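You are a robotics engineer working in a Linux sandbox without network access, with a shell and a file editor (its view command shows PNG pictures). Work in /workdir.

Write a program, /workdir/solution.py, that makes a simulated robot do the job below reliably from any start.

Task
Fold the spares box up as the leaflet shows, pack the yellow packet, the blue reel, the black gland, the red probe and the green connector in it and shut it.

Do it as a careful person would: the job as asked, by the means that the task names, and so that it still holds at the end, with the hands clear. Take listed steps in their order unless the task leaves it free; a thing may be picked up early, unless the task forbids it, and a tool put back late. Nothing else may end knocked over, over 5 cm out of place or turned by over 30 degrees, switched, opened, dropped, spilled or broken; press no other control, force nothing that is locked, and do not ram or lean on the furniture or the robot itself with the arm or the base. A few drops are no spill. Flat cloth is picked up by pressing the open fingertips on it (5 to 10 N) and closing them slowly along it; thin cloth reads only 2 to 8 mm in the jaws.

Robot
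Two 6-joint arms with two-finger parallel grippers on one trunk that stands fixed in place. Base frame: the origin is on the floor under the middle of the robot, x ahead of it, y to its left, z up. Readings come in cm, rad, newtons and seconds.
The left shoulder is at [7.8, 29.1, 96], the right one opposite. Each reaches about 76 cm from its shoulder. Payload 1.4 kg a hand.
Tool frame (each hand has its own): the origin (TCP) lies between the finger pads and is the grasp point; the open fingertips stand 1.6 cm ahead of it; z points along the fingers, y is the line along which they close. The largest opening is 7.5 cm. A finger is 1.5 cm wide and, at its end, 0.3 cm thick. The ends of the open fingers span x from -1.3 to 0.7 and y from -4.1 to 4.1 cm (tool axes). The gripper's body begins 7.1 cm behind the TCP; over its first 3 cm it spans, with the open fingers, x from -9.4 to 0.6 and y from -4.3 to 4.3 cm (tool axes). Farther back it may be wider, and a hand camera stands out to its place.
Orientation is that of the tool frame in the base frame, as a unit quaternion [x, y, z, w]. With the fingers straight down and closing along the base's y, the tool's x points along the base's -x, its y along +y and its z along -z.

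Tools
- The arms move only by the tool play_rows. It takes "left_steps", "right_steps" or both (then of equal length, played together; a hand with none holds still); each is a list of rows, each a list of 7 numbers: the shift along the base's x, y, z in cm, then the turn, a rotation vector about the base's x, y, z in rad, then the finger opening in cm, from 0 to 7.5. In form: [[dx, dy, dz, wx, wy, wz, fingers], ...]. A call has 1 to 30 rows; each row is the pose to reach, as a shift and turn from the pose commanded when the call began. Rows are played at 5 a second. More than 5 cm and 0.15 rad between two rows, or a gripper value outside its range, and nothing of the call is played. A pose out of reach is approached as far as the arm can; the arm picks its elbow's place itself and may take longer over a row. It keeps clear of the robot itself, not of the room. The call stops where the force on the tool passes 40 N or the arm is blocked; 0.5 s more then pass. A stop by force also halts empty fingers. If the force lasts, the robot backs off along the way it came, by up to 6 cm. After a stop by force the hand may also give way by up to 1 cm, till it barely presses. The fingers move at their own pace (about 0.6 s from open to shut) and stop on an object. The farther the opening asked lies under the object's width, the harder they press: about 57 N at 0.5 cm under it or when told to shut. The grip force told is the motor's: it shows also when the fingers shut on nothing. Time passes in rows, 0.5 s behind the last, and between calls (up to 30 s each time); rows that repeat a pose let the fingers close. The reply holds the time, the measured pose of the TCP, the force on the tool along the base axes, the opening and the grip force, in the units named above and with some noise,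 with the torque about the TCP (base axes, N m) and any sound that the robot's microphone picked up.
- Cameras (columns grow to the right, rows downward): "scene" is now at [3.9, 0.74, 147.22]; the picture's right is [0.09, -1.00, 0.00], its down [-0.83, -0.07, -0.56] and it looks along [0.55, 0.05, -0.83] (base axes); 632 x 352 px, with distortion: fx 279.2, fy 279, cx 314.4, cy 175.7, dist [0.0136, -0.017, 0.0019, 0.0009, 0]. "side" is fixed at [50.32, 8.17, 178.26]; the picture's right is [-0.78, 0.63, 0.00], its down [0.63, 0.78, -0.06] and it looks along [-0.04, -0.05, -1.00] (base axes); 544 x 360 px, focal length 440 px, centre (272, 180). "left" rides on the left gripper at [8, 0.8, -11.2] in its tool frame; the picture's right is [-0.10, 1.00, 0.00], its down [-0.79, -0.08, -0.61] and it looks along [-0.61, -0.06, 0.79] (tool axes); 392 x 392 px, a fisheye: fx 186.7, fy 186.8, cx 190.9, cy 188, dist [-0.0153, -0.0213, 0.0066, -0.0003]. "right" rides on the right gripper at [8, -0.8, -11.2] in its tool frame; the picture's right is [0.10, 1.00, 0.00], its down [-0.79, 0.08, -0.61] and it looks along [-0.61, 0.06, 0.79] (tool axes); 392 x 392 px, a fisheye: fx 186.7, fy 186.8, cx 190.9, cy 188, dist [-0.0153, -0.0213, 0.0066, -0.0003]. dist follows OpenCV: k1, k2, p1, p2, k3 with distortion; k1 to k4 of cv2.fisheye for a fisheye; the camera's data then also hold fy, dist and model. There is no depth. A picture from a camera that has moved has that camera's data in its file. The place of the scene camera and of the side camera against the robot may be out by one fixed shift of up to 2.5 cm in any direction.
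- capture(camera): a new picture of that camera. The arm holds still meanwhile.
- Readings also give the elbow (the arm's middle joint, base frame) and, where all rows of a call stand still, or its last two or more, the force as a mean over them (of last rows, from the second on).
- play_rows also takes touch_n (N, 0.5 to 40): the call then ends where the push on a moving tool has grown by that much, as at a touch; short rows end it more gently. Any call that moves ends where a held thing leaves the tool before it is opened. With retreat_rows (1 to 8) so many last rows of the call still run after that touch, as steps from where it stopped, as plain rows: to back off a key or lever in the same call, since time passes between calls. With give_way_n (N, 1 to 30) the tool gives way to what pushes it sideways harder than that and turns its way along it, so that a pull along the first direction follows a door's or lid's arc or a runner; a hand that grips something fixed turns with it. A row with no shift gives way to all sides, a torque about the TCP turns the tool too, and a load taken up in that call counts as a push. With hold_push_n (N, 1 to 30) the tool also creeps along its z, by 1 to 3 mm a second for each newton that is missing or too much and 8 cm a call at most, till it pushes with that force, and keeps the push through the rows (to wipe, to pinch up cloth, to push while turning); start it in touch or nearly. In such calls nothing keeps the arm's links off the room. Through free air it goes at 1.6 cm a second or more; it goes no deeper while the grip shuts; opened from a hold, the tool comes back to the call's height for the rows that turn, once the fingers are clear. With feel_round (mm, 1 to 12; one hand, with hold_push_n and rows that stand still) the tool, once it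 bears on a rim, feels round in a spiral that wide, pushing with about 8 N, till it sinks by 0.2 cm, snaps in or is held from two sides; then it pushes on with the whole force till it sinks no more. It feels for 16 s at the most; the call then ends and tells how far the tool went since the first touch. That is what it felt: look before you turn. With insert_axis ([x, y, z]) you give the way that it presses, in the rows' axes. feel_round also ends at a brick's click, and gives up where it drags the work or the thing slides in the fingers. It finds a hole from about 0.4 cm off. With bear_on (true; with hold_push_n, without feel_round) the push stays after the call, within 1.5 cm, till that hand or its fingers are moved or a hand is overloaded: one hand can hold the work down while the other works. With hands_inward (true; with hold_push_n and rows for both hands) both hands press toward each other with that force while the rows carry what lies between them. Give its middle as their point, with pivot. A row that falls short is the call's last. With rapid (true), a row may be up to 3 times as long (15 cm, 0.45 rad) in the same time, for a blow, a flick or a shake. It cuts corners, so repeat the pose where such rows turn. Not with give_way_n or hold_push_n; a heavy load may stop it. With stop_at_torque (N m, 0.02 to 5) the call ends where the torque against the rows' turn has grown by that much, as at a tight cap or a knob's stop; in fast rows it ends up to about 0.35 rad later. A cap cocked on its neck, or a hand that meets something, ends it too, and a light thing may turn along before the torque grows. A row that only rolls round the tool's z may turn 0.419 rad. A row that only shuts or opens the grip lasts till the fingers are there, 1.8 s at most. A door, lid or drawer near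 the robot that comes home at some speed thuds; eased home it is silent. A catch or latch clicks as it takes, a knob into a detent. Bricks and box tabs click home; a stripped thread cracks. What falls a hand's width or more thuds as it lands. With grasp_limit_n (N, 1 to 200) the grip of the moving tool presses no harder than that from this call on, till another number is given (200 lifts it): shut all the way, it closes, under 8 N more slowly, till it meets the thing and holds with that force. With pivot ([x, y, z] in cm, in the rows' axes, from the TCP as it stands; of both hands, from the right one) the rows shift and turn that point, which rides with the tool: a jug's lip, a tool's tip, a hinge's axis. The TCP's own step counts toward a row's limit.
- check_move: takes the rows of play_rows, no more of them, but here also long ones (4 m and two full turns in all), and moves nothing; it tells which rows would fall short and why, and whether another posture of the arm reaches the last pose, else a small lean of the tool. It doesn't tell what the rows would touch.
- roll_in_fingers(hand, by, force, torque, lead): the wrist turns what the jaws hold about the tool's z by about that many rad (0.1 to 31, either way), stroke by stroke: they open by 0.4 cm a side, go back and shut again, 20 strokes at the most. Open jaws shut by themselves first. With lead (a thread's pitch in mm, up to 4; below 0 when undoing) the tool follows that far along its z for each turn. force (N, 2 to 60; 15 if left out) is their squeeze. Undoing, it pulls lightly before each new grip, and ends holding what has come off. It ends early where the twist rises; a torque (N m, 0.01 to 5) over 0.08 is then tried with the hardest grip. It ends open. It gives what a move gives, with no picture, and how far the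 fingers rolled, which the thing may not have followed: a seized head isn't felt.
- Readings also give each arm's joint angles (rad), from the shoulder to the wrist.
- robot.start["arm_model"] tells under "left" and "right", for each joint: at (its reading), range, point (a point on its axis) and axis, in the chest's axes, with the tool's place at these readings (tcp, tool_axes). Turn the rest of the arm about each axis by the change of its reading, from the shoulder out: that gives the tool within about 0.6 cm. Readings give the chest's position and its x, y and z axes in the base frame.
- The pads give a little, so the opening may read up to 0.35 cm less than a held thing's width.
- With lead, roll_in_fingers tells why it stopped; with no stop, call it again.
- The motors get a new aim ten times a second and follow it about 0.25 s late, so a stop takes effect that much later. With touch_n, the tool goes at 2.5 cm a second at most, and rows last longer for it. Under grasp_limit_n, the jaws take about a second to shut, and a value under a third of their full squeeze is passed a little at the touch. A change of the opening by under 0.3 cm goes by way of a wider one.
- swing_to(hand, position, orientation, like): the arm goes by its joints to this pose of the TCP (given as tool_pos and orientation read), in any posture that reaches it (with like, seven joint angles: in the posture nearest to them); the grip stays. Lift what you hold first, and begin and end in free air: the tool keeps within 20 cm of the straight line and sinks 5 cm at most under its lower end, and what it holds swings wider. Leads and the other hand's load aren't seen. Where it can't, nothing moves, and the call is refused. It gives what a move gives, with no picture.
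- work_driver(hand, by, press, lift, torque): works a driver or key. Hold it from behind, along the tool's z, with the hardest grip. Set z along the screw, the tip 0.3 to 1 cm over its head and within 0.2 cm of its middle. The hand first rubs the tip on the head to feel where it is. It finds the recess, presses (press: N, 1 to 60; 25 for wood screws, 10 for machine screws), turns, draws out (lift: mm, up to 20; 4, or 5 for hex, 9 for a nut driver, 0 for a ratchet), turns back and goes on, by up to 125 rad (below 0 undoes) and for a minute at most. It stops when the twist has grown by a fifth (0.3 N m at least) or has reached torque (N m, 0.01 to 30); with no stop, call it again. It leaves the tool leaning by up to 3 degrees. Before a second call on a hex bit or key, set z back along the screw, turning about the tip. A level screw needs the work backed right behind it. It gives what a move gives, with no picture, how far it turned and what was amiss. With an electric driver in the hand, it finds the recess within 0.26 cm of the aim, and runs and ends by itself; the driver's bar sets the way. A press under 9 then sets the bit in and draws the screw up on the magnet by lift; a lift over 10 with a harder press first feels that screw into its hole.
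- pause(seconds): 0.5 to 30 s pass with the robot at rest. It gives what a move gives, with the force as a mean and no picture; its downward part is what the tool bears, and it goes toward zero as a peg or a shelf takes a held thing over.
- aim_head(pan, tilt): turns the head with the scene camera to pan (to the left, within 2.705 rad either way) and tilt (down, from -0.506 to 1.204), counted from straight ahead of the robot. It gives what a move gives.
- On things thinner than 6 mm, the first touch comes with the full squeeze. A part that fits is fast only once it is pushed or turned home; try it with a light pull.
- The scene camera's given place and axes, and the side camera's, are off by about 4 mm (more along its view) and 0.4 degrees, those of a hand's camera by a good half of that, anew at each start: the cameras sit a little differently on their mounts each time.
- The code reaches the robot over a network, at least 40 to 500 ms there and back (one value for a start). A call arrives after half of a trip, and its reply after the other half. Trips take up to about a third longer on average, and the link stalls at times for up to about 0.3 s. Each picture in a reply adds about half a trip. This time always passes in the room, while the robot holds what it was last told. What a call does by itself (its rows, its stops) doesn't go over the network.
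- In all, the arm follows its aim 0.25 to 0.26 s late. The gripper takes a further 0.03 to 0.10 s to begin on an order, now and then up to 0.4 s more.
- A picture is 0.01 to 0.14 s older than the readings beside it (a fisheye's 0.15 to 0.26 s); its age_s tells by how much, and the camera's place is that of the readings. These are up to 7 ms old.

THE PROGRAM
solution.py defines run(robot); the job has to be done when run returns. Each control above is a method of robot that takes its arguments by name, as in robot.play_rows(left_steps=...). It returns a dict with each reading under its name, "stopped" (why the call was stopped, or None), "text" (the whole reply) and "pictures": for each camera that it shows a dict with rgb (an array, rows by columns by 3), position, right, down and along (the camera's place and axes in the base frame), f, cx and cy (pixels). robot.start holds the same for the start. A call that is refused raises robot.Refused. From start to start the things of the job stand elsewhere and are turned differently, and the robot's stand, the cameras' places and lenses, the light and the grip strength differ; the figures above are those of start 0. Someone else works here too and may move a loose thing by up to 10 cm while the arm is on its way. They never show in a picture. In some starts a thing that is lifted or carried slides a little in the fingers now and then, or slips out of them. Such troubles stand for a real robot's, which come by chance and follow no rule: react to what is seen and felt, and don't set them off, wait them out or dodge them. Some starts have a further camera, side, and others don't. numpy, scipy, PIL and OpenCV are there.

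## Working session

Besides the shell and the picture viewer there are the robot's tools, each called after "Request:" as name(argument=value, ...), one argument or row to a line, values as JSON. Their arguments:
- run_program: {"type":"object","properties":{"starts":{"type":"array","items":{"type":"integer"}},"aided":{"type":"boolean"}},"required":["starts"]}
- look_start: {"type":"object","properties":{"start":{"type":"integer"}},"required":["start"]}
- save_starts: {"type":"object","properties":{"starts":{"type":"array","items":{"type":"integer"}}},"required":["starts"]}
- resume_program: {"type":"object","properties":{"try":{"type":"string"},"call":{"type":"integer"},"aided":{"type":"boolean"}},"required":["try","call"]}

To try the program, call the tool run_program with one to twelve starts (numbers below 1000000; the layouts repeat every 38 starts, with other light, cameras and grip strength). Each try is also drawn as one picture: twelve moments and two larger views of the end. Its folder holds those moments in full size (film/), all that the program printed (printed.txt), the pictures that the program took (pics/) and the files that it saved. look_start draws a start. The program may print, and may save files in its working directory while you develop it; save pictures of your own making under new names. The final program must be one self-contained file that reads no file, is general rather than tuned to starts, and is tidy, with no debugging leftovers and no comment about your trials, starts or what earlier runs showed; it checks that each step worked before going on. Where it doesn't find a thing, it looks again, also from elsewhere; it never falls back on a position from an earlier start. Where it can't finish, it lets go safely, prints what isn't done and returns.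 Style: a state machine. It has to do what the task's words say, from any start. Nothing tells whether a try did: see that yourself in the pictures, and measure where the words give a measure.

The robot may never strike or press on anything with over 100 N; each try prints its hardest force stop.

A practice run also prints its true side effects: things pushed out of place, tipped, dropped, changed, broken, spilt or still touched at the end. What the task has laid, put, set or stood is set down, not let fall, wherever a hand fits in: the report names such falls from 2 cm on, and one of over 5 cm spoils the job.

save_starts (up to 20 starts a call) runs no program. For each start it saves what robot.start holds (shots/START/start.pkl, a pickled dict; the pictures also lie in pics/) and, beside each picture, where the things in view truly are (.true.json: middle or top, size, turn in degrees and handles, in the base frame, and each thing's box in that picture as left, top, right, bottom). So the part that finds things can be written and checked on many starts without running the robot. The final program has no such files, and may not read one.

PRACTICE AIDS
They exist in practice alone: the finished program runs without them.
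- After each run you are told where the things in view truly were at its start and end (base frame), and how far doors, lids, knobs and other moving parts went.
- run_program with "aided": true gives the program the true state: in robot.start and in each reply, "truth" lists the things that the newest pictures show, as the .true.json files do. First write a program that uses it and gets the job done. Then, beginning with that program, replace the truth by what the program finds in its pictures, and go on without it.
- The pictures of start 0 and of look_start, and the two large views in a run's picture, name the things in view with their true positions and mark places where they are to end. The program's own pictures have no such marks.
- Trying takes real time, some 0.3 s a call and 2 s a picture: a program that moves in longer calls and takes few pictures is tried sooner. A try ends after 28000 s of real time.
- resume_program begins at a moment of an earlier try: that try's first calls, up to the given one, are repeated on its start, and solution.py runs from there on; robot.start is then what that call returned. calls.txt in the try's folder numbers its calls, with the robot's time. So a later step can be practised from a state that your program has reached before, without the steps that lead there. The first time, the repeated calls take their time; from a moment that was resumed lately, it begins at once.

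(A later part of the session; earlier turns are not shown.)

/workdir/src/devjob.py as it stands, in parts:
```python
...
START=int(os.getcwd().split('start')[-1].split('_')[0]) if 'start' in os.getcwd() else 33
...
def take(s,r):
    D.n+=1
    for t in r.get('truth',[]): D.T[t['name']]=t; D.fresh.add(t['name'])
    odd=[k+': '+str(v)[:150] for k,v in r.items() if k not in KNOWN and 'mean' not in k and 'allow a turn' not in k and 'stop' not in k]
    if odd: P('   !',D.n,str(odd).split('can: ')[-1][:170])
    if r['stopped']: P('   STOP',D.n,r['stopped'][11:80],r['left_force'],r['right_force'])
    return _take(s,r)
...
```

Request:
run_program(
  starts=[33,1,8,14,15,20],
  aided=true,
)

```text
start 33: the program ran to its end; ended at 855 s after 446 calls; force stops 2, the hardest at 42 N; side effects: none; picture: runs/056_start33/film.png
truly, at the start (base frame, cm): spares box middle [39.9, 2.1, 72.1], turned -176.0 degrees; yellow packet middle [37.2, 27.1, 73.0], turned 24.0 degrees; spares box inside top [39.9, 1.9, 72.3], turned -176.0 degrees; blue reel middle [60.2, 26.9, 72.9], turned -42.0 degrees; black gland middle [33.8, 36.4, 73.1], turned 178.0 degrees; red probe middle [52.7, -43.5, 73.0], turned 3.0 degrees; green connector middle [60.2, -18.3, 73.0], turned -63.0 degrees; surge arrester socket middle [37.0, -58.5, 74.3], turned -83.0 degrees; black plug-in fuse middle [35.0, -66.0, 73.1], turned -86.0 degrees; black fuse holder middle [50.0, -60.5, 75.1], turned -94.0 degrees; red fuse holder middle [50.0, -66.5, 75.1], turned -85.0 degrees; red plug-in fuse middle [35.0, -72.0, 73.1], turned -98.0 degrees; spares box right front ear middle [27.5, 11.0, 72.1], turned to -0.0 degrees (shut 90.0, open 0.0); spares box inner wall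 middle [38.8, 17.5, 72.1], turned to -0.0 degrees (shut 90.0, open 0.0); spares box wall top middle [39.0, 14.7, 72.1], turned to -0.0 degrees (shut 90.0, open 0.0); spares box front wall middle [39.2, 11.8, 72.1], turned to -0.0 degrees (shut 90.0, open 0.0)
truly, at the end (base frame, cm): spares box middle [40.0, -0.9, 72.2], turned -176.0 degrees; yellow packet middle [46.4, 32.1, 73.0], turned 4.0 degrees; spares box inside top [40.0, -1.1, 72.3], turned -176.0 degrees; blue reel middle [60.2, 26.9, 72.9], turned -42.0 degrees; black gland middle [33.8, 36.4, 73.1], turned 178.0 degrees; red probe middle [52.7, -43.5, 73.0], turned 3.0 degrees; green connector middle [57.0, -30.6, 73.0], turned -90.0 degrees; spares box inner wall middle [39.4, 8.5, 77.9], turned to 39.3 degrees (shut 90.0, open 0.0); spares box wall top middle [39.3, 10.2, 75.7], turned to 53.6 degrees (shut 90.0, open 0.0); spares box lid flap middle [42.0, -28.5, 72.2], turned to 0.3 degrees (shut 90.0, open 0.0); spares box right lid wing middle [30.8, -20.8, 72.2], turned to 0.2 degrees (shut 90.0, open 0.0); spares box front wall middle [39.4, 8.2, 73.8], turned to 38.7 degrees (shut 90.0, open 0.0); spares box right front ear middle [33.3, 5.5, 74.7], turned to 89.2 degrees (shut 90.0, open 0.0); spares box lid middle [41.3, -19.8, 72.2], turned to -0.0 degrees (shut 90.0, open 0.0); spares box left front ear middle [45.9, 6.3, 74.9], turned to 91.6 degrees (shut 90.0, open 0.0); spares box right back ear middle [34.2, -8.0, 74.7], turned to 92.0 degrees (shut 90.0, open 0.0)
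truly, parts that move: spares box right front ear turns from 90 (shut) to 0 (open) degrees: -0 at the start, -39.3 to 172 on the way, 89.2 at the end; spares box inner wall turns from 90 (shut) to 0 (open) degrees: -0 at the start, -1.1 to 72.2 on the way, 39.3 at the end; spares box wall top turns from 90 (shut) to 0 (open) degrees: -0 at the start, -0 to 93.1 on the way, 53.6 at the end; spares box front wall turns from 90 (shut) to 0 (open) degrees: -0 at the start, -0.2 to 88.8 on the way, 38.7 at the end; spares box lid flap turns from 90 (shut) to 0 (open) degrees: 0 at the start, 0 to 0.4 on the way, 0.3 at the end; spares box right lid wing turns from 90 (shut) to 0 (open) degrees: 0 at the start, 0 to 0.2 on the way, 0.2 at the end; spares box lid turns from 90 (shut) to 0 (open) degrees: 0 at the start, -0.3 to 0.1 on the way, -0 at the end; spares box left lid wing turns from 90 (shut) to 0 (open) degrees: 0 at the start, 0 to 0.3 on the way, 0.3 at the end

start 1: the program ran to its end; ended at 1489 s after 802 calls; force stops 0; side effects: none; picture: runs/056_start1/film.png
truly, at the start (base frame, cm): spares box middle [50.7, 3.8, 72.1], turned 169.0 degrees; yellow packet middle [45.0, 30.3, 73.0], turned 104.0 degrees; spares box inside top [50.6, 3.6, 72.3], turned 169.0 degrees; blue reel middle [32.6, 26.9, 72.9], turned 44.0 degrees; black gland middle [41.5, 21.1, 73.1], turned 57.0 degrees; red probe middle [42.5, -35.6, 73.0], turned -149.0 degrees; green connector middle [59.3, -34.0, 73.0], turned -146.0 degrees; spares box right lid wing middle [36.5, -13.0, 72.1], turned to 0.0 degrees (shut 90.0, open 0.0); spares box right back ear middle [37.3, -3.4, 72.1], turned to 0.0 degrees (shut 90.0, open 0.0); spares box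 lid middle [47.0, -14.7, 72.1], turned to -0.0 degrees (shut 90.0, open 0.0); spares box lid flap middle [45.3, -23.3, 72.1], turned to 0.0 degrees (shut 90.0, open 0.0); spares box back wall middle [48.8, -5.7, 72.1], turned to -0.0 degrees (shut 90.0, open 0.0); spares box right front ear middle [41.1, 15.7, 72.1], turned to -0.0 degrees (shut 90.0, open 0.0); spares box right side middle [39.2, 6.1, 72.1], turned to 0.0 degrees (shut 90.0, open 0.0); spares box left lid wing middle [57.3, -17.1, 72.1], turned to 0.0 degrees (shut 90.0, open 0.0); spares box left back ear middle [60.3, -8.0, 72.1], turned to 0.0 degrees (shut 90.0, open 0.0)
truly, at the end (base frame, cm): spares box middle [-22.4, 21.5, 8.9], turned 122.0 degrees; yellow packet middle [45.0, 30.3, 73.0], turned 104.0 degrees; spares box inside top [-22.3, 21.5, 8.7], turned 122.0 degrees; blue reel middle [54.0, 27.0, 72.9], turned -3.0 degrees; black gland middle [35.9, 30.0, 73.1], turned 92.0 degrees; red probe middle [37.2, -40.2, 73.0], turned -106.0 degrees; green connector middle [59.3, -34.0, 73.0], turned -146.0 degrees
truly, parts that move: spares box right lid wing turns from 90 (shut) to 0 (open) degrees: 0 at the start, 0 to 0.2 on the way, 0.1 at the end; spares box right back ear turns from 90 (shut) to 0 (open) degrees: 0 at the start, -39.2 to 172 on the way, 93.6 at the end; spares box lid turns from 90 (shut) to 0 (open) degrees: -0 at the start, -0.1 to 0.1 on the way, -0.1 at the end; spares box lid flap turns from 90 (shut) to 0 (open) degrees: 0 at the start, 0 to 0.2 on the way, 0.2 at the end; spares box back wall turns from 90 (shut) to 0 (open) degrees: -0 at the start, -0.4 to 1.1 on the way, 1.1 at the end; spares box right front ear turns from 90 (shut) to 0 (open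) degrees: -0 at the start, -38.8 to 171.6 on the way, 89.5 at the end; spares box right side turns from 90 (shut) to 0 (open) degrees: 0 at the start, 0 to 151.3 on the way, 90.1 at the end; spares box left lid wing turns from 90 (shut) to 0 (open) degrees: 0 at the start, 0 to 0.2 on the way, 0.2 at the end

start 8: the program ran to its end; ended at 1074 s after 544 calls; force stops 0; side effects: none; picture: runs/056_start8/film.png
truly, at the start (base frame, cm): spares box middle [41.7, 4.4, 72.1], turned -180.0 degrees; yellow packet middle [47.1, 36.9, 73.0], turned 84.0 degrees; spares box inside top [41.8, 4.2, 72.3], turned -180.0 degrees; blue reel middle [33.4, 33.0, 72.9], turned -68.0 degrees; black gland middle [50.4, 28.5, 73.1], turned -135.0 degrees; red probe middle [30.3, -30.6, 73.0], turned -96.0 degrees; green connector middle [41.1, -34.4, 73.0], turned 18.0 degrees; spares box right front ear middle [30.0, 14.1, 72.1], turned to -0.0 degrees (shut 90.0, open 0.0); spares box right side middle [30.0, 4.3, 72.1], turned to 0.0 degrees (shut 90.0, open 0.0); spares box right back ear middle [30.1, -5.4, 72.1], turned to 0.0 degrees (shut 90.0, open 0.0); spares box front wall middle [41.7, 14.1, 72.1], turned to -0.0 degrees (shut 90.0, open 0.0); spares box wall top middle [41.7, 17.0, 72.1], turned to -0.0 degrees (shut 90.0, open 0.0); spares box inner wall middle [41.7, 19.8, 72.1], turned to -0.0 degrees (shut 90.0, open 0.0); spares box right lid wing middle [31.2, -14.9, 72.1], turned to 0.0 degrees (shut 90.0, open 0.0); spares box back wall middle [41.8, -5.3, 72.1], turned to -0.0 degrees (shut 90.0, open 0.0); spares box lid middle [41.9, -14.5, 72.1], turned to -0.0 degrees (shut 90.0, open 0.0)
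truly, at the end (base frame, cm): spares box middle [36.9, -2.9, 72.2], turned -175.0 degrees; yellow packet middle [47.1, 36.9, 73.0], turned 84.0 degrees; spares box inside top [36.9, -3.0, 72.3], turned -175.0 degrees; blue reel middle [33.4, 33.0, 72.9], turned -68.0 degrees; black gland middle [50.4, 28.5, 73.1], turned -135.0 degrees; red probe middle [34.2, -39.8, 73.0], turned -106.0 degrees; green connector middle [44.7, -41.2, 73.0], turned -15.0 degrees; spares box inner wall middle [36.2, 5.5, 78.6], turned to 26.9 degrees (shut 90.0, open 0.0); spares box wall top middle [36.0, 7.3, 76.5], turned to 55.4 degrees (shut 90.0, open 0.0); spares box lid flap middle [39.3, -30.4, 72.2], turned to 0.3 degrees (shut 90.0, open 0.0); spares box right lid wing middle [28.0, -22.9, 72.2], turned to 0.3 degrees (shut 90.0, open 0.0); spares box lid middle [38.5, -21.7, 72.1], turned to 0.0 degrees (shut 90.0, open 0.0); spares box front wall middle [36.2, 5.9, 74.2], turned to 51.8 degrees (shut 90.0, open 0.0); spares box right front ear middle [30.0, 3.4, 74.9], turned to 88.8 degrees (shut 90.0, open 0.0); spares box left front ear middle [42.8, 4.6, 75.0], turned to 88.2 degrees (shut 90.0, open 0.0); surge arrester socket middle [32.0, -53.5, 74.3], turned -83.0 degrees
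truly, parts that move: spares box right front ear turns from 90 (shut) to 0 (open) degrees: -0 at the start, -22.2 to 172 on the way, 88.8 at the end; spares box right side turns from 90 (shut) to 0 (open) degrees: 0 at the start, 0 to 146.1 on the way, 87 at the end; spares box right back ear turns from 90 (shut) to 0 (open) degrees: 0 at the start, -22.5 to 170.9 on the way, 89.8 at the end; spares box front wall turns from 90 (shut) to 0 (open) degrees: -0 at the start, -0.2 to 90.8 on the way, 51.8 at the end; spares box wall top turns from 90 (shut) to 0 (open) degrees: -0 at the start, -0 to 99.2 on the way, 55.4 at the end; spares box inner wall turns from 90 (shut) to 0 (open) degrees: -0 at the start, -0 to 57.3 on the way, 26.9 at the end; spares box right lid wing turns from 90 (shut) to 0 (open) degrees: 0 at the start, 0 to 0.3 on the way, 0.3 at the end; spares box back wall turns from 90 (shut) to 0 (open) degrees: -0 at the start, -2 to 0.2 on the way, -0 at the end

start 14: the program ran to its end; ended at 1298 s after 573 calls; force stops 0; side effects: none; picture: runs/056_start14/film.png
truly, at the start (base frame, cm): spares box middle [45.1, 1.4, 72.1], turned 150.0 degrees; yellow packet middle [38.1, 34.6, 73.0], turned 33.0 degrees; spares box inside top [45.0, 1.3, 72.3], turned 150.0 degrees; blue reel middle [62.4, 20.0, 72.9], turned 6.0 degrees; black gland middle [53.9, 32.3, 73.1], turned -126.0 degrees; red probe middle [50.7, -39.0, 73.0], turned -110.0 degrees; green connector middle [65.4, -8.7, 73.0], turned 115.0 degrees; surge arrester socket middle [42.0, -58.5, 74.3], turned -83.0 degrees; spares box lid flap middle [31.1, -22.5, 72.1], turned to 0.0 degrees (shut 90.0, open 0.0); black plug-in fuse middle [40.0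, -66.0, 73.1], turned -86.0 degrees; spares box left lid wing middle [44.6, -20.5, 72.1], turned to 0.0 degrees (shut 90.0, open 0.0); red plug-in fuse middle [40.0, -72.0, 73.1], turned -98.0 degrees; black fuse holder middle [55.0, -60.5, 75.1], turned -94.0 degrees; spares box lid middle [35.5, -14.9, 72.1], turned to -0.0 degrees (shut 90.0, open 0.0); red fuse holder middle [55.0, -66.5, 75.1], turned -85.0 degrees; spares box right lid wing middle [26.2, -9.8, 72.1], turned to 0.0 degrees (shut 90.0, open 0.0)
truly, at the end (base frame, cm): spares box middle [37.6, -0.4, 72.2], turned -163.0 degrees; yellow packet middle [38.1, 34.6, 73.0], turned 33.0 degrees; spares box inside top [37.6, -0.6, 72.3], turned -163.0 degrees; blue reel middle [62.4, 20.0, 72.9], turned 6.0 degrees; black gland middle [53.9, 32.3, 73.1], turned -126.0 degrees; red probe middle [50.7, -39.0, 73.0], turned -110.0 degrees; green connector middle [65.4, -8.7, 73.0], turned 115.0 degrees; spares box inner wall middle [33.4, 13.5, 74.4], turned to 6.2 degrees (shut 90.0, open 0.0); spares box right lid wing middle [33.0, -21.9, 72.2], turned to 0.5 degrees (shut 90.0, open 0.0); spares box wall top middle [33.9, 11.6, 72.4], turned to 40.6 degrees (shut 90.0, open 0.0); spares box left front ear middle [43.8, 11.7, 74.7], turned to -4.2 degrees (shut 90.0, open 0.0); spares box lid flap middle [45.6, -26.9, 72.2], turned to 0.3 degrees (shut 90.0, open 0.0); spares box front wall middle [34.8, 8.9, 72.2], turned to -0.0 degrees (shut 90.0, open 0.0); spares box lid middle [43.1, -18.5, 72.2], turned to -0.2 degrees (shut 90.0, open 0.0); spares box right front ear middle [24.8, 5.8, 74.5], turned to -16.6 degrees (shut 90.0, open 0.0); spares box right back ear middle [33.0, -8.7, 75.2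], turned to 94.5 degrees (shut 90.0, open 0.0)
truly, parts that move: spares box lid flap turns from 90 (shut) to 0 (open) degrees: 0 at the start, 0 to 0.3 on the way, 0.3 at the end; spares box left lid wing turns from 90 (shut) to 0 (open) degrees: 0 at the start, 0 to 0.5 on the way, 0.5 at the end; spares box lid turns from 90 (shut) to 0 (open) degrees: -0 at the start, -0.4 to -0 on the way, -0.2 at the end; spares box right lid wing turns from 90 (shut) to 0 (open) degrees: 0 at the start, 0 to 0.5 on the way, 0.5 at the end; spares box right front ear turns from 90 (shut) to 0 (open) degrees: -0 at the start, -35.4 to 0.1 on the way, -16.6 at the end; spares box inner wall turns from 90 (shut) to 0 (open) degrees: -0 at the start, -1 to 24.1 on the way, 6.2 at the end; spares box left back ear turns from 90 (shut) to 0 (open) degrees: 0 at the start, -25.8 to 170.9 on the way, 94.1 at the end; spares box right side turns from 90 (shut) to 0 (open) degrees: -0 at the start, -0 to 150.3 on the way, 79.2 at the end

start 15: the program ran to its end; ended at 1640 s after 815 calls; force stops 1, the hardest at 40 N; side effects: spare tape on the floor; picture: runs/056_start15/film.png
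truly, at the start (base frame, cm): spares box middle [46.5, -10.3, 72.1], turned -29.0 degrees; yellow packet middle [43.2, 19.6, 73.0], turned -161.0 degrees; spares box inside top [46.6, -10.1, 72.3], turned -29.0 degrees; blue reel middle [34.8, 20.6, 72.9], turned -84.0 degrees; black gland middle [47.7, 27.8, 73.1], turned -148.0 degrees; red probe middle [44.7, -52.2, 73.0], turned -106.0 degrees; green connector middle [51.1, -33.5, 73.0], turned 73.0 degrees; spares box left front ear middle [31.6, -13.1, 72.1], turned to -0.0 degrees (shut 90.0, open 0.0); spares box left back ear middle [41.0, 3.9, 72.1], turned to 0.0 degrees (shut 90.0, open 0.0); spares box left side middle [36.3, -4.6, 72.1], turned to 0.0 degrees (shut 90.0, open 0.0); spares box inner wall middle [39.0, -23.8, 72.1], turned to -0.0 degrees (shut 90.0, open 0.0); spares box wall top middle [40.4, -21.3, 72.1], turned to -0.0 degrees (shut 90.0, open 0.0); spares box front wall middle [41.8, -18.8, 72.1], turned to -0.0 degrees (shut 90.0, open 0.0); spares box left lid wing middle [46.6, 11.7, 72.1], turned to 0.0 degrees (shut 90.0, open 0.0); spares box back wall middle [51.2, -1.8, 72.1], turned to -0.0 degrees (shut 90.0, open 0.0); spares box right front ear middle [52.0, -24.5, 72.1], turned to -0.0 degrees (shut 90.0, open 0.0)
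truly, at the end (base frame, cm): spares box middle [41.0, -8.5, 72.5], turned 74.0 degrees; yellow packet middle [58.5, 30.2, 73.0], turned 180.0 degrees; spares box inside top [40.9, -8.4, 72.7], turned 74.0 degrees; blue reel middle [-48.9, 227.2, 2.6], turned 72.0 degrees; black gland middle [58.8, 24.3, 73.1], turned -97.0 degrees; red probe middle [44.7, -52.2, 73.0], turned -106.0 degrees; green connector middle [51.1, -33.5, 73.0], turned 73.0 degrees; spares box left side middle [38.5, -17.5, 74.9], turned to 87.4 degrees (shut 90.0, open 0.0); spares box left back ear middle [32.8, -12.9, 75.2], turned to 90.2 degrees (shut 90.0, open 0.0); spares box right lid wing middle [25.5, 7.0, 72.2], turned to 1.5 degrees (shut 90.0, open 0.0); spares box left front ear middle [45.8, -16.5, 74.9], turned to 91.6 degrees (shut 90.0, open 0.0); spares box left lid wing middle [19.7, -13.5, 71.7], turned to -1.2 degrees (shut 90.0, open 0.0); spares box right back ear middle [36.3, -0.7, 75.4], turned to 92.0 degrees (shut 90.0, open 0.0); spares box back wall middle [31.7, -5.8, 72.9], turned to 3.2 degrees (shut 90.0, open 0.0); spares box inner wall middle [48.8, -10.8, 77.5], turned to 67.4 degrees (shut 90.0, open 0.0); spares box right side middle [43.5, 0.3, 75.3], turned to 90.1 degrees (shut 90.0, open 0.0)
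truly, parts that move: spares box left front ear turns from 90 (shut) to 0 (open) degrees: -0 at the start, -30.4 to 170.6 on the way, 91.6 at the end; spares box left back ear turns from 90 (shut) to 0 (open) degrees: 0 at the start, -30.9 to 172 on the way, 90.2 at the end; spares box left side turns from 90 (shut) to 0 (open) degrees: 0 at the start, 0 to 149.1 on the way, 87.4 at the end; spares box inner wall turns from 90 (shut) to 0 (open) degrees: -0 at the start, -0.7 to 114.6 on the way, 67.4 at the end; spares box wall top turns from 90 (shut) to 0 (open) degrees: -0 at the start, -0 to 90.5 on the way, 49 at the end; spares box front wall turns from 90 (shut) to 0 (open) degrees: -0 at the start, -0.2 to 90.5 on the way, 49.3 at the end; spares box left lid wing turns from 90 (shut) to 0 (open) degrees: 0 at the start, -1.2 to 0.3 on the way, -1.2 at the end; spares box back wall turns from 90 (shut) to 0 (open) degrees: -0 at the start, -2.5 to 12.6 on the way, 3.2 at the end

start 20: the program ran to its end; ended at 1132 s after 496 calls; force stops 1, the hardest at 40 N; side effects: none; picture: runs/056_start20/film.png
truly, at the start (base frame, cm): spares box middle [45.8, -5.1, 72.1], turned 177.0 degrees; yellow packet middle [66.1, 14.8, 73.0], turned -94.0 degrees; spares box inside top [45.8, -5.3, 72.3], turned 177.0 degrees; blue reel middle [38.8, 20.2, 72.9], turned -172.0 degrees; black gland middle [31.5, 15.6, 73.1], turned 74.0 degrees; red probe middle [32.6, -38.9, 73.0], turned 98.0 degrees; green connector middle [40.8, -43.1, 73.0], turned -74.0 degrees; spares box right front ear middle [34.6, 5.2, 72.1], turned to -0.0 degrees (shut 90.0, open 0.0); spares box right lid wing middle [34.3, -23.8, 72.1], turned to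 0.0 degrees (shut 90.0, open 0.0); spares box right back ear middle [33.6, -14.2, 72.1], turned to 0.0 degrees (shut 90.0, open 0.0); spares box right side middle [34.1, -4.5, 72.1], turned to 0.0 degrees (shut 90.0, open 0.0); spares box wall top middle [46.4, 7.5, 72.1], turned to -0.0 degrees (shut 90.0, open 0.0); spares box front wall middle [46.2, 4.6, 72.1], turned to -0.0 degrees (shut 90.0, open 0.0); spares box inner wall middle [46.5, 10.4, 72.1], turned to -0.0 degrees (shut 90.0, open 0.0); spares box lid middle [44.9, -24.0, 72.1], turned to -0.0 degrees (shut 90.0, open 0.0); spares box back wall middle [45.3, -14.8, 72.1], turned to -0.0 degrees (shut 90.0, open 0.0)
truly, at the end (base frame, cm): spares box middle [-29.8, 26.8, 6.7], turned 101.0 degrees; yellow packet middle [66.1, 14.8, 73.0], turned -94.0 degrees; spares box inside top [-29.6, 26.8, 6.5], turned 101.0 degrees; blue reel middle [54.1, 26.1, 72.9], turned -80.0 degrees; black gland middle [57.4, 18.6, 73.1], turned 77.0 degrees; red probe middle [32.6, -38.9, 73.0], turned 98.0 degrees; green connector middle [40.8, -43.1, 73.0], turned -74.0 degrees; folding leaflet middle [73.8, -13.1, 85.3], turned -100.0 degrees
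truly, parts that move: spares box right front ear turns from 90 (shut) to 0 (open) degrees: -0 at the start, -39.9 to 172 on the way, 89.5 at the end; spares box right lid wing turns from 90 (shut) to 0 (open) degrees: 0 at the start, 0 to 0.4 on the way, 0.4 at the end; spares box right back ear turns from 90 (shut) to 0 (open) degrees: 0 at the start, -40.3 to 172 on the way, 95.7 at the end; spares box right side turns from 90 (shut) to 0 (open) degrees: 0 at the start, 0 to 151.5 on the way, 89.9 at the end; spares box wall top turns from 90 (shut) to 0 (open) degrees: -0 at the start, -0 to 96.3 on the way, 82 at the end; spares box front wall turns from 90 (shut) to 0 (open) degrees: -0 at the start, -0.2 to 88.8 on the way, 86.7 at the end; spares box inner wall turns from 90 (shut) to 0 (open) degrees: -0 at the start, -1 to 68.9 on the way, 55.5 at the end; spares box lid turns from 90 (shut) to 0 (open) degrees: -0 at the start, -0.2 to 0.1 on the way, -0.2 at the end
```

```bash
cd /workdir; grep . runs/056_start33/printed.txt | cut -c1-190
```

```text
   ! 7 ['taken: ']
   ! 10 ['taken: ']
   ! 13 ['taken: ']
   ! 16 ['taken: ']
   ! 19 ['taken: ']
   ! 22 ['taken: ']
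   ! 25 ['taken: ']
   ! 28 ['taken: ']
   ! 31 ['taken: ']
   ! 34 ['taken: ']
   ! 37 ['taken: ']
   ! 40 ['taken: ']
   ! 43 ['taken: ']
   ! 45 ['taken: ']
   ! 48 ['taken: ']
   ! 51 ['taken: ']
   ! 54 ['taken: ']
   ! 57 ['taken: ']
   ! 60 ['taken: ']
   ! 63 ['taken: ']
   ! 66 ['taken: ']
   ! 69 ['taken: ']
   ! 72 ['taken: ']
   ! 75 ['taken: ']
   ! 77 ['taken: ']
   ! 84 ['taken: ']
   ! 91 ['taken: ']
cal True Counter({'left': 12, 'right': 10, None: 3}) rms 0.34 [array([-0.1]), array([0.5])]
table front 24.5 left 42.0 leaflet 69.5 G [-0.7  0.3] t=176
   ! 93 ['taken: ']
set_aside yellow packet
pick left yellow packet 0 10
   ! 95 ['taken: ']
   -> True
put left  76.5
   -> True
   ! 107 ['taken: ']
set_aside green connector
pick right green connector 90 25
   ! 109 ['taken: ']
   -> True
put right  76.5
   -> True
   ! 126 ['taken: ']
drag 
   ! 135 ['taken: ']
   ! 136 ['taken: ']
   ! 137 ['taken: ']
  look 254s  @39.6,3.5,185 t0 | fit 0.08 -0.06 0.0 n593 0.90 
pinch_up left wall top 0
   <left (1, -10, 0) 2.8>
   ! 153 ['taken: ']
   ! 154 ['taken: ']
   ! 155 ['taken: ']
  look 284s WT=6 @39.6,3.5,185 t0 | fit 0.11 -0.01 -0.1 n596 0.90 
pinch_up left wall top 4.7
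   <left (1, -10, 0) 2.9>
   ! 168 ['taken: ']
   ! 169 ['taken: ']
   ! 170 ['taken: ']
  look 311s WT=17 @39.6,3.4,185 t0 | fit 0.00 0.06 0.1 n594 0.90 
pinch_up left wall top 17.3
   <left (1, -10, 0) 2.9>
   ! 181 ['taken: ']
   ! 182 ['taken: ']
   ! 183 ['taken: ']
  look 333s WT=20 IW=8 @39.4,3.4,186 t0 | fit 0.02 0.02 0.0 n555 0.85 
pinch_up left left side 0.1
   <left (1, 10, 4) 1.3>
   ! 197 ['taken: ']
   ! 198 ['taken: ']
   ! 199 ['taken: ']
  look 359s WT=20 IW=8 @39.2,3.3,187 t0 | fit 0.11 -0.05 -0.1 n549 0.84 
pinch_up left left side 0.1
   <left (1, 10, 4) 1.4>
   ! 215 ['taken: ']
   ! 216 ['taken: ']
   ! 217 ['taken: ']
  look 387s WT=20 IW=8 LS=20? @39.1,3.3,187 t0 | fit 0.09 -0.04 -0.1 n558 0.84 
pinch_up left left side 20.4
   <left (1, 0, 4) 2.3>
   ! 230 ['taken: ']
   ! 231 ['taken: ']
   ! 232 ['taken: ']
  look 409s WT=20 IW=8 LS=34? @38.6,3.1,188 t0 | fit 0.00 -0.01 0.1 n542 0.82 
pinch_up left right side 0.2
   <left (-1, -10, -2) 2.2>
   ! 244 ['taken: ']
   ! 245 ['taken: ']
   ! 246 ['taken: ']
  look 432s WT=20 IW=8 LS=34? @38.4,3.0,188 t0 | fit 0.03 -0.07 -0.0 n525 0.81 
pinch_up left right side 0.9
   <left (-1, -10, -2) 2.3>
   STOP 257 row 9 (left hand): the held thing left the tool; the commanded pose i [2.4, -1.5, 0.2] [-0.3, 0.8, 0.3]
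   ! 264 ['taken: ']
   ! 265 ['taken: ']
   ! 266 ['taken: ']
  look 460s WT=20 IW=8 LS=33? RS=21 @38.5,3.0,188 t0 | fit 0.07 -0.03 -0.1 n518 0.80 
pinch_up left right side 21.0
   <left (-1, -10, -4) 2.2>
   ! 278 ['taken: ']
   ! 279 ['taken: ']
   ! 280 ['taken: ']
  look 480s WT=20 IW=8 LS=33? RS=38? @39.1,3.0,187 t0 | fit 0.06 0.03 -0.0 n520 0.82 
push_over left left side 153 18 16 8
   <left (0, 18, 120) 3.4>
   ! 290 ['taken: ']
     peak WT=20 IW=8 LS=144 LFE=-18 LBE=-18 RS=38? @39.1,3.0,187 t0 gap 0.04 f0 [5.6, 0.0, 11.9] [0.0, 0.1, 20.7]
   ! 294 ['taken: ']
   ! 295 ['taken: ']
   ! 296 ['taken: ']
  look 528s WT=20 IW=8 LS=86? LFE=-6 LBE=-6? RS=38? @39.1,3.0,187 t0 | fit -0.07 0.00 0.3 n521 0.81 
push_over right right side 153 18 16 8
   <right (0, 18, -60) 1.7>
   ! 308 ['taken: ']
     peak WT=20 IW=8 LS=86 LFE=-6 LBE=-6? RS=151 RFE=-39 RBE=-40 @39.1,3.0,187 t0 gap 0.04 f0 [-0.1, -0.6, 18.9] [-2.8, -0.5, 13.1]
   ! 312 ['taken: ']
   ! 313 ['taken: ']
   ! 314 ['taken: ']
  look 571s WT=20 IW=8 LS=86? LFE=-6 LBE=-6? RS=89? RFE=-18 RBE=-18 @39.1,3.0,187 t0 | fit -0.05 -0.01 0.1 n630 0.85 
drag 
   ! 323 ['taken: ']
   ! 324 ['taken: ']
   ! 325 ['taken: ']
  look 592s WT=20 IW=8 LS=85? LFE=-6 LBE=-6? RS=89? RFE=-18 RBE=-18 @39.8,1.2,185 t0 | fit -0.02 -0.07 0.1 n636 0.87 
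drag 
   ! 334 ['taken: ']
   ! 335 ['taken: ']
   ! 336 ['taken: ']
  look 614s WT=20 IW=8 LS=85? LFE=-6 LBE=-6? RS=89? RFE=-18 RBE=-18 @40.1,0.5,183 t0 | fit -0.03 -0.02 0.2 n630 0.88 
fold_ear right left back ear
   <right (30, -3, 90, 0) 2.3>
fold_ear right right back ear
   <right (30, 20, 0, 0) 1.3>
   ! 357 ['taken: ']
   ! 358 ['taken: ']
   ! 359 ['taken: ']
  look 665s WT=20 IW=8 LS=86? LFE=-6 LBE=93? RS=90? RFE=-18 RBE=93 @40.5,0.7,185 t0 | fit -0.04 -0.11 0.1 n681 0.89 
drag 
   ! 368 ['taken: ']
   ! 369 ['taken: ']
   ! 370 ['taken: ']
  look 687s WT=20 IW=8 LS=86? LFE=-6 LBE=92? RS=90 RFE=-18 RBE=93? @40.5,0.4,184 t0 | fit -0.05 -0.05 0.1 n690 0.89 
fold_ear left left front ear
   <left (30, 5, 90, 8) 2.0>
fold_ear left right front ear
   <left (30, 12, 0, 8) 1.9>
   ! 389 ['taken: ']
   ! 390 ['taken: ']
   ! 391 ['taken: ']
  look 742s WT=19 IW=8 LS=86? LFE=93 LBE=92? RS=89 RFE=95 RBE=93? @40.4,0.6,184 t0 | fit -0.02 -0.08 0.1 n688 0.90 
roll_front
   ! 400 ['taken: ']
     squeeze FW=89 WT=91 IW=71 LS=89 RS=90 LFE=93? RFE=90 @40.4,0.6,184 t0 gap 1.84 f30 [-2.3, 2.8, 4.2] [0.2, 0.7, 20.7]
   ! 401 row 7 (row 7: the arm would meet the other arm; short by 1.1 cm and 0.0 rad)']
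   STOP 404 row 2 (left hand): the held thing left the tool; the commanded pose i [-1.0, -0.1, -0.4] [0.6, 0.0, 1.0]
   ! 407 ['taken: ']
   ! 408 ['taken: ']
   ! 409 ['taken: ']
  look 782s FW=50 WT=51 IW=40 BW=4 LS=89? LFE=88 LBE=92 RS=90 RFE=89 RBE=92 @39.9,0.1,184 t0 | fit 0.07 -0.08 -0.8 n498 0.64 
roll_front
   STOP 418 row 26 (left hand): the force on the tool passed its limit at 40 N (t [-0.7, 1.4, 2.7] [0.2, 0.1, -0.2]
recover
   ! 426 ['taken: ']
   ! 427 ['taken: ']
   ! 428 ['taken: ']
  look 819s FW=39 WT=53 IW=39 LS=86 LFE=90 LBE=92 RS=90 RFE=89 RBE=92 @40.0,-0.6,184 t0 | fit -0.07 -0.05 0.2 n714 0.83 
roll_front
   STOP 436 row 26 (left hand): the force on the tool passed its limit at 42 N (t [-1.5, 2.1, 4.6] [-0.3, -0.8, -0.1]
recover
   ! 444 ['taken: ']
   ! 445 ['taken: ']
   ! 446 ['taken: ']
  look 854s FW=39 WT=54 IW=39 LS=86 LFE=92 LBE=92 RS=90 RFE=89 RBE=92 @40.0,-0.9,184 t0 | fit 0.00 -0.04 0.0 n707 0.83 
STUCK locking the front wall failed
END sim 854 real 614 cpu 65 
```

```bash
cd /workdir; sed -i "s/'allow a turn' not in k and 'stop' not in k/'allow a turn' not in k and 'stop' not in k and k!='taken'/" src/devjob.py; cat > pr.sh <<'E'
#!/bin/bash
# pr.sh RUN START [from-pattern]
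grep . /workdir/runs/$1_start$2*/printed.txt | grep -v "'taken: '\]" | sed -n "/${3:-.}/,\$p" | sed 's/ | fit.* 0\.[0-9][0-9] *$//' | cut -c1-${W:-170}
E
for s in 1 8 15 20; do echo "== $s"; ./pr.sh 056 $s roll_front | head -24; done
```

```text
== 1
/workdir/runs/056_start1/printed.txt:roll_front
/workdir/runs/056_start1/printed.txt:   STOP 686 row 30 (left hand): the held thing left the tool; the commanded pose  [2.6, -2.2, 0.3] [1.7, 0.7, 0.2]
/workdir/runs/056_start1/printed.txt:     squeeze FW=89 WT=96 IW=64 LS=90 RS=90 LFE=94? RFE=90 @39.5,0.5,182 t0 gap 1.80 f32 [-2.0, 1.3, 5.1] [0.0, -0.1, 0.6]
/workdir/runs/056_start1/printed.txt:   ! 696 ['heard: thud, thud']
/workdir/runs/056_start1/printed.txt:   STOP 696 row 17 (left hand): the held thing left the tool; the commanded pose  [-0.3, -0.2, 0.3] [-0.6, 0.3, -0.5]
/workdir/runs/056_start1/printed.txt:  look 1365s FW=88 WT=89 IW=55 LS=90? LFE=90 LBE=94 RS=90 RFE=90 RBE=94 @-22.9,21.4,122 t159 | fit 62.31 -19.94 60.4 n0 0.00 BAD
/workdir/runs/056_start1/printed.txt:drag 
/workdir/runs/056_start1/printed.txt:   <left (-4, 30) -1.7>
/workdir/runs/056_start1/printed.txt:   ! 703 row 20 (row 20: joint 3 at its end (1 is at the shoulder); short by 1.1 cm and 0.14 rad)']
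/workdir/runs/056_start1/printed.txt:   ! 704 row 3 (row 3: joint 1 at its end (1 is at the shoulder); short by 1.2 cm and 0.14 rad)']
/workdir/runs/056_start1/printed.txt:   <right (18, 20) -3.1>
/workdir/runs/056_start1/printed.txt:   ! 707 row 18 (row 18: the arm would meet the other arm; short by 1.2 cm and 0.0 rad)']
/workdir/runs/056_start1/printed.txt:   ! 708 row 5 (row 5: the arm would meet the robot's body; short by 0.8 cm and 0.035 rad)"]
/workdir/runs/056_start1/printed.txt:   ! 709 row 1 (row 1: the arm would meet the robot's body; short by 2.5 cm and 0.0 rad)"]
/workdir/runs/056_start1/printed.txt:   ! 710 row 1 (row 1: the arm would meet the robot's body; short by 0.4 cm and 0.0 rad)"]
/workdir/runs/056_start1/printed.txt:   ! 711 row 2 (row 2: the arm would meet the robot's body; short by 0.5 cm and 0.0 rad)"]
/workdir/runs/056_start1/printed.txt:   ! 712 row 1 (row 1: the arm would meet the robot's body; short by 0.9 cm and 0.0 rad)"]
/workdir/runs/056_start1/printed.txt:   ! 713 row 1 (row 1: the arm would meet the robot's body; short by 0.9 cm and 0.0 rad)"]
/workdir/runs/056_start1/printed.txt:   ! 714 row 1 (row 1: the arm would meet the robot's body; short by 0.5 cm and 0.017 rad)"]
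/workdir/runs/056_start1/printed.txt:   ! 716 row 5 (row 5: joint 1 at its end (1 is at the shoulder); short by 3.1 cm and 0.07 rad)']
/workdir/runs/056_start1/printed.txt:   ! 718 row 4 (row 4: the arm would meet the robot's body; short by 1.5 cm and 0.0 rad)"]
/workdir/runs/056_start1/printed.txt:   ! 720 row 2 (row 2: joint 1, 3 at its end (1 is at the shoulder); short by 1.1 cm and 0.035 rad)']
/workdir/runs/056_start1/printed.txt:   ! 721 row 1 (row 1: joint 1, 3 at its end (1 is at the shoulder); short by 1.4 cm and 0.087 rad)']
/workdir/runs/056_start1/printed.txt:  look 1403s FW=88? WT=89? IW=55? LS=90? LFE=90? LBE=94? RS=90? RFE=90? RBE=94? @-22.7,21.5,122 t159 | fit 62.23 -21.89 57.5 n0 0.00 
== 8
roll_front
   ! 471 row 22 (row 22: the arm would meet the robot's body; short by 0.6 cm and 0.017 rad)"]
     squeeze FW=91 WT=75 IW=17 LS=87 RS=87 LFE=90? RFE=99 @37.0,-0.1,183 t0 gap 1.46 f30 [-5.4, 11.4, 17.6] [0.0, -1.4, 21.5]
     light FW=91 WT=76 IW=15 LS=87 RS=87 LFE=90? RFE=99 @37.1,-0.1,183 t0 gap 1.46 f12 [-5.5, 9.8, 14.7] [-0.9, -1.6, 23.0]
   STOP 476 row 6 (left hand): the held thing left the tool; the commanded pose i [-0.9, 0.9, -1.5] [0.2, -0.4, 0.4]
     press14 FW=51 WT=46 IW=9 LS=83 RS=87 LFE=90 RFE=91 @38.4,-5.2,184 t0 gap 0.00 f40 [-0.1, -2.3, -4.3] [-0.3, 2.2, 6.6]
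     press26 FW=55 WT=44 IW=9 LS=83 RS=87 LFE=90 RFE=91 @38.3,-5.3,184 t0 gap 0.00 f41 [4.8, -4.6, -10.0] [1.4, 7.0, 14.9]
     press+sq FW=55 WT=44 IW=9 LS=83 RS=87 LFE=90 RFE=91 @38.3,-5.3,184 t0 gap 0.00 f41 [5.4, -4.4, -9.0] [1.3, 5.8, 14.1]
     press+7 FW=55 WT=44 IW=9 LS=83 RS=87 LFE=90 RFE=91 @38.3,-5.3,184 t0 gap 0.00 f41 [4.2, -4.0, -9.2] [1.9, 5.7, 14.7]
   ! 495 row 4 (row 4: the arm would meet the other arm; short by 0.4 cm and 0.07 rad)']
   ! 496 row 2 (row 2: the arm would meet the other arm; short by 2.3 cm and 0.0 rad)']
     left FW=53 WT=42 IW=9 LS=83 RS=87 LFE=90 RFE=90 @38.1,-8.4,183 t0 gap 2.57 f0 [7.6, 0.5, -23.3] [1.0, -1.3, 17.5]
  look 988s FW=51 WT=42 IW=9 LS=83 LFE=90 LBE=94 RS=87 RFE=90 RBE=90 @38.1,-8.4,183 t0
drag 
  look 1012s FW=45 WT=38 IW=8 LS=83? LFE=90? LBE=94? RS=87? RFE=90 RBE=90 @37.2,-3.2,182 t0
drag 
  look 1034s FW=45 WT=38 IW=8 LS=83? LFE=90 LBE=94? RS=87? RFE=90 RBE=90 @37.0,-1.7,181 t0
roll_front
   ! 533 row 24 (row 24: the arm would meet the robot's body; short by 0.9 cm and 0.035 rad)"]
     squeeze FW=90 WT=99 IW=49 LS=91 RS=91 LFE=90? RFE=92 @37.0,-1.7,181 t0 gap 1.69 f28 [-2.7, 5.1, 10.4] [-0.6, -1.0, 22.8]
  look 1073s FW=52 WT=55 IW=27 LS=83 LFE=88 LBE=94 RS=87 RFE=89 RBE=90 @36.9,-2.9,185 t0
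STUCK locking the front wall failed
END sim 1073 real 755 cpu 71 
== 15
roll_front
     squeeze FW=89 WT=88 IW=75 LS=89 RS=91 LFE=90 RFE=95? @39.3,0.5,356 t0 gap 1.80 f30 [0.8, 0.0, 19.0] [-2.1, -2.8, 4.6]
   ! 658 row 5 (row 5: the arm would meet the other arm; short by 2.4 cm and 0.0 rad)']
   ! 661 ['heard: thud, thud']
  look 1369s FW=87 WT=78 IW=64 BW=-2 LS=89 LFE=89 LBE=93 RS=91 RFE=90 RBE=93 @31.0,-19.0,81 t44 | fit 11.64 12.11 -78.5 n3 0.00 BAD
drag 
   <left (18, 10) -7.9>
   ! 668 row 16 (row 16: the arm would meet the other arm; short by 2.9 cm and 0.017 rad)']
   ! 669 row 1 (row 1: the arm would meet the other arm; short by 1.3 cm and 0.0 rad)']
   ! 674 row 2 (row 2: joint 4 at its end (1 is at the shoulder); short by 1.1 cm and 0.0 rad)']
   ! 675 row 1 (row 1: joint 4 at its end (1 is at the shoulder); short by 2.7 cm and 0.017 rad)']
  look 1404s FW=89 WT=71 IW=104 BW=-2? LS=89 LFE=90 LBE=93 RS=90 RFE=90 RBE=92 @29.7,-14.2,80 t24 | fit 6.76 12.61 -77.8 n19 0.02 BAD
drag 
   <left (18, 10) -8.8>
   ! 684 row 14 (row 14: the arm would meet the other arm; short by 0.3 cm and 0.0 rad)']
   ! 685 row 1 (row 1: the arm would meet the other arm; short by 1.6 cm and 0.0 rad)']
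   ! 690 row 3 (row 3: joint 4 at its end (1 is at the shoulder); short by 2.1 cm and 0.0 rad)']
   ! 691 row 1 (row 1: joint 4 at its end (1 is at the shoulder); short by 2.6 cm and 0.017 rad)']
  look 1437s FW=90 WT=66 IW=113 BW=6? LS=89 LFE=90 LBE=93 RS=90 RFE=90 RBE=92 @29.9,-14.0,81 t27 | fit 9.95 14.75 -80.7 n0 0.00 BAD
drag 
   <left (18, 10) -8.7>
   ! 700 row 14 (row 14: the arm would meet the other arm; short by 1.1 cm and 0.017 rad)']
   ! 701 row 1 (row 1: the arm would meet the other arm; short by 0.9 cm and 0.0 rad)']
   ! 706 row 2 (row 2: joint 4 at its end (1 is at the shoulder); short by 1.0 cm and 0.0 rad)']
== 20
roll_front
     squeeze FW=89 WT=93 IW=68 LS=90 RS=90 LFE=96? RFE=90 @39.3,0.9,183 t0 gap 1.85 f29 [-2.2, 3.3, 4.4] [-0.7, -0.1, 20.3]
   ! 393 row 7 (row 7: the arm would meet the other arm; short by 0.7 cm and 0.0 rad)']
  look 945s FW=87 WT=82 IW=56 LS=89 LFE=89 LBE=95 RS=90 RFE=90 RBE=96 @31.7,20.5,102 t46 | fit 13.48 -24.49 47.5 n7 0.01 BAD
drag 
   ! 402 ['heard: thud, thud']
   <right (18, 10) -7.9>
   ! 403 row 13 (row 13: the arm would meet the other arm; short by 0.5 cm and 0.0 rad)']
   ! 404 row 1 (row 1: the arm would meet the other arm; short by 1.9 cm and 0.0 rad)']
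   ! 409 row 1 (row 1: joint 4 at its end (1 is at the shoulder); short by 2.0 cm and 0.0 rad)']
   ! 412 row 1 (row 1: joint 4 at its end (1 is at the shoulder); short by 2.5 cm and 0.017 rad)']
  look 982s FW=87? WT=82? IW=56? LS=89? LFE=89? LBE=95? RS=90? RFE=90? RBE=96? @-30.1,26.7,101 t174 | fit 69.67 -26.43 78.7 n0 0.00 BAD
drag 
   <left (-4, 20) -1.5>
   ! 419 row 17 (row 17: joint 1, 3 at its end (1 is at the shoulder); short by 1.1 cm and 0.122 rad)']
   ! 420 row 1 (row 1: joint 1, 3 at its end (1 is at the shoulder); short by 0.7 cm and 0.087 rad)']
   <right (18, 40) -9.5>
   ! 421 row 24 (row 24: the arm would meet the other arm; short by 1.6 cm and 0.017 rad)']
   ! 422 row 1 (row 1: the arm would meet the other arm; short by 3.9 cm and 0.052 rad)']
   ! 423 row 1 (row 1: the arm would meet the robot's body; short by 2.6 cm and 0.0 rad)"]
   ! 424 row 2 (row 2: the arm would meet the robot's body; short by 0.6 cm and 0.0 rad)"]
   ! 425 row 2 (row 2: joint 1, 3 at its end (1 is at the shoulder); short by 1.2 cm and 0.0 rad)']
   ! 426 row 1 (row 1: joint 1, 3 at its end (1 is at the shoulder); short by 0.7 cm and 0.0 rad)']
   ! 427 row 1 (row 1: joint 1, 3 at its end (1 is at the shoulder); short by 0.7 cm and 0.0 rad)']
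```

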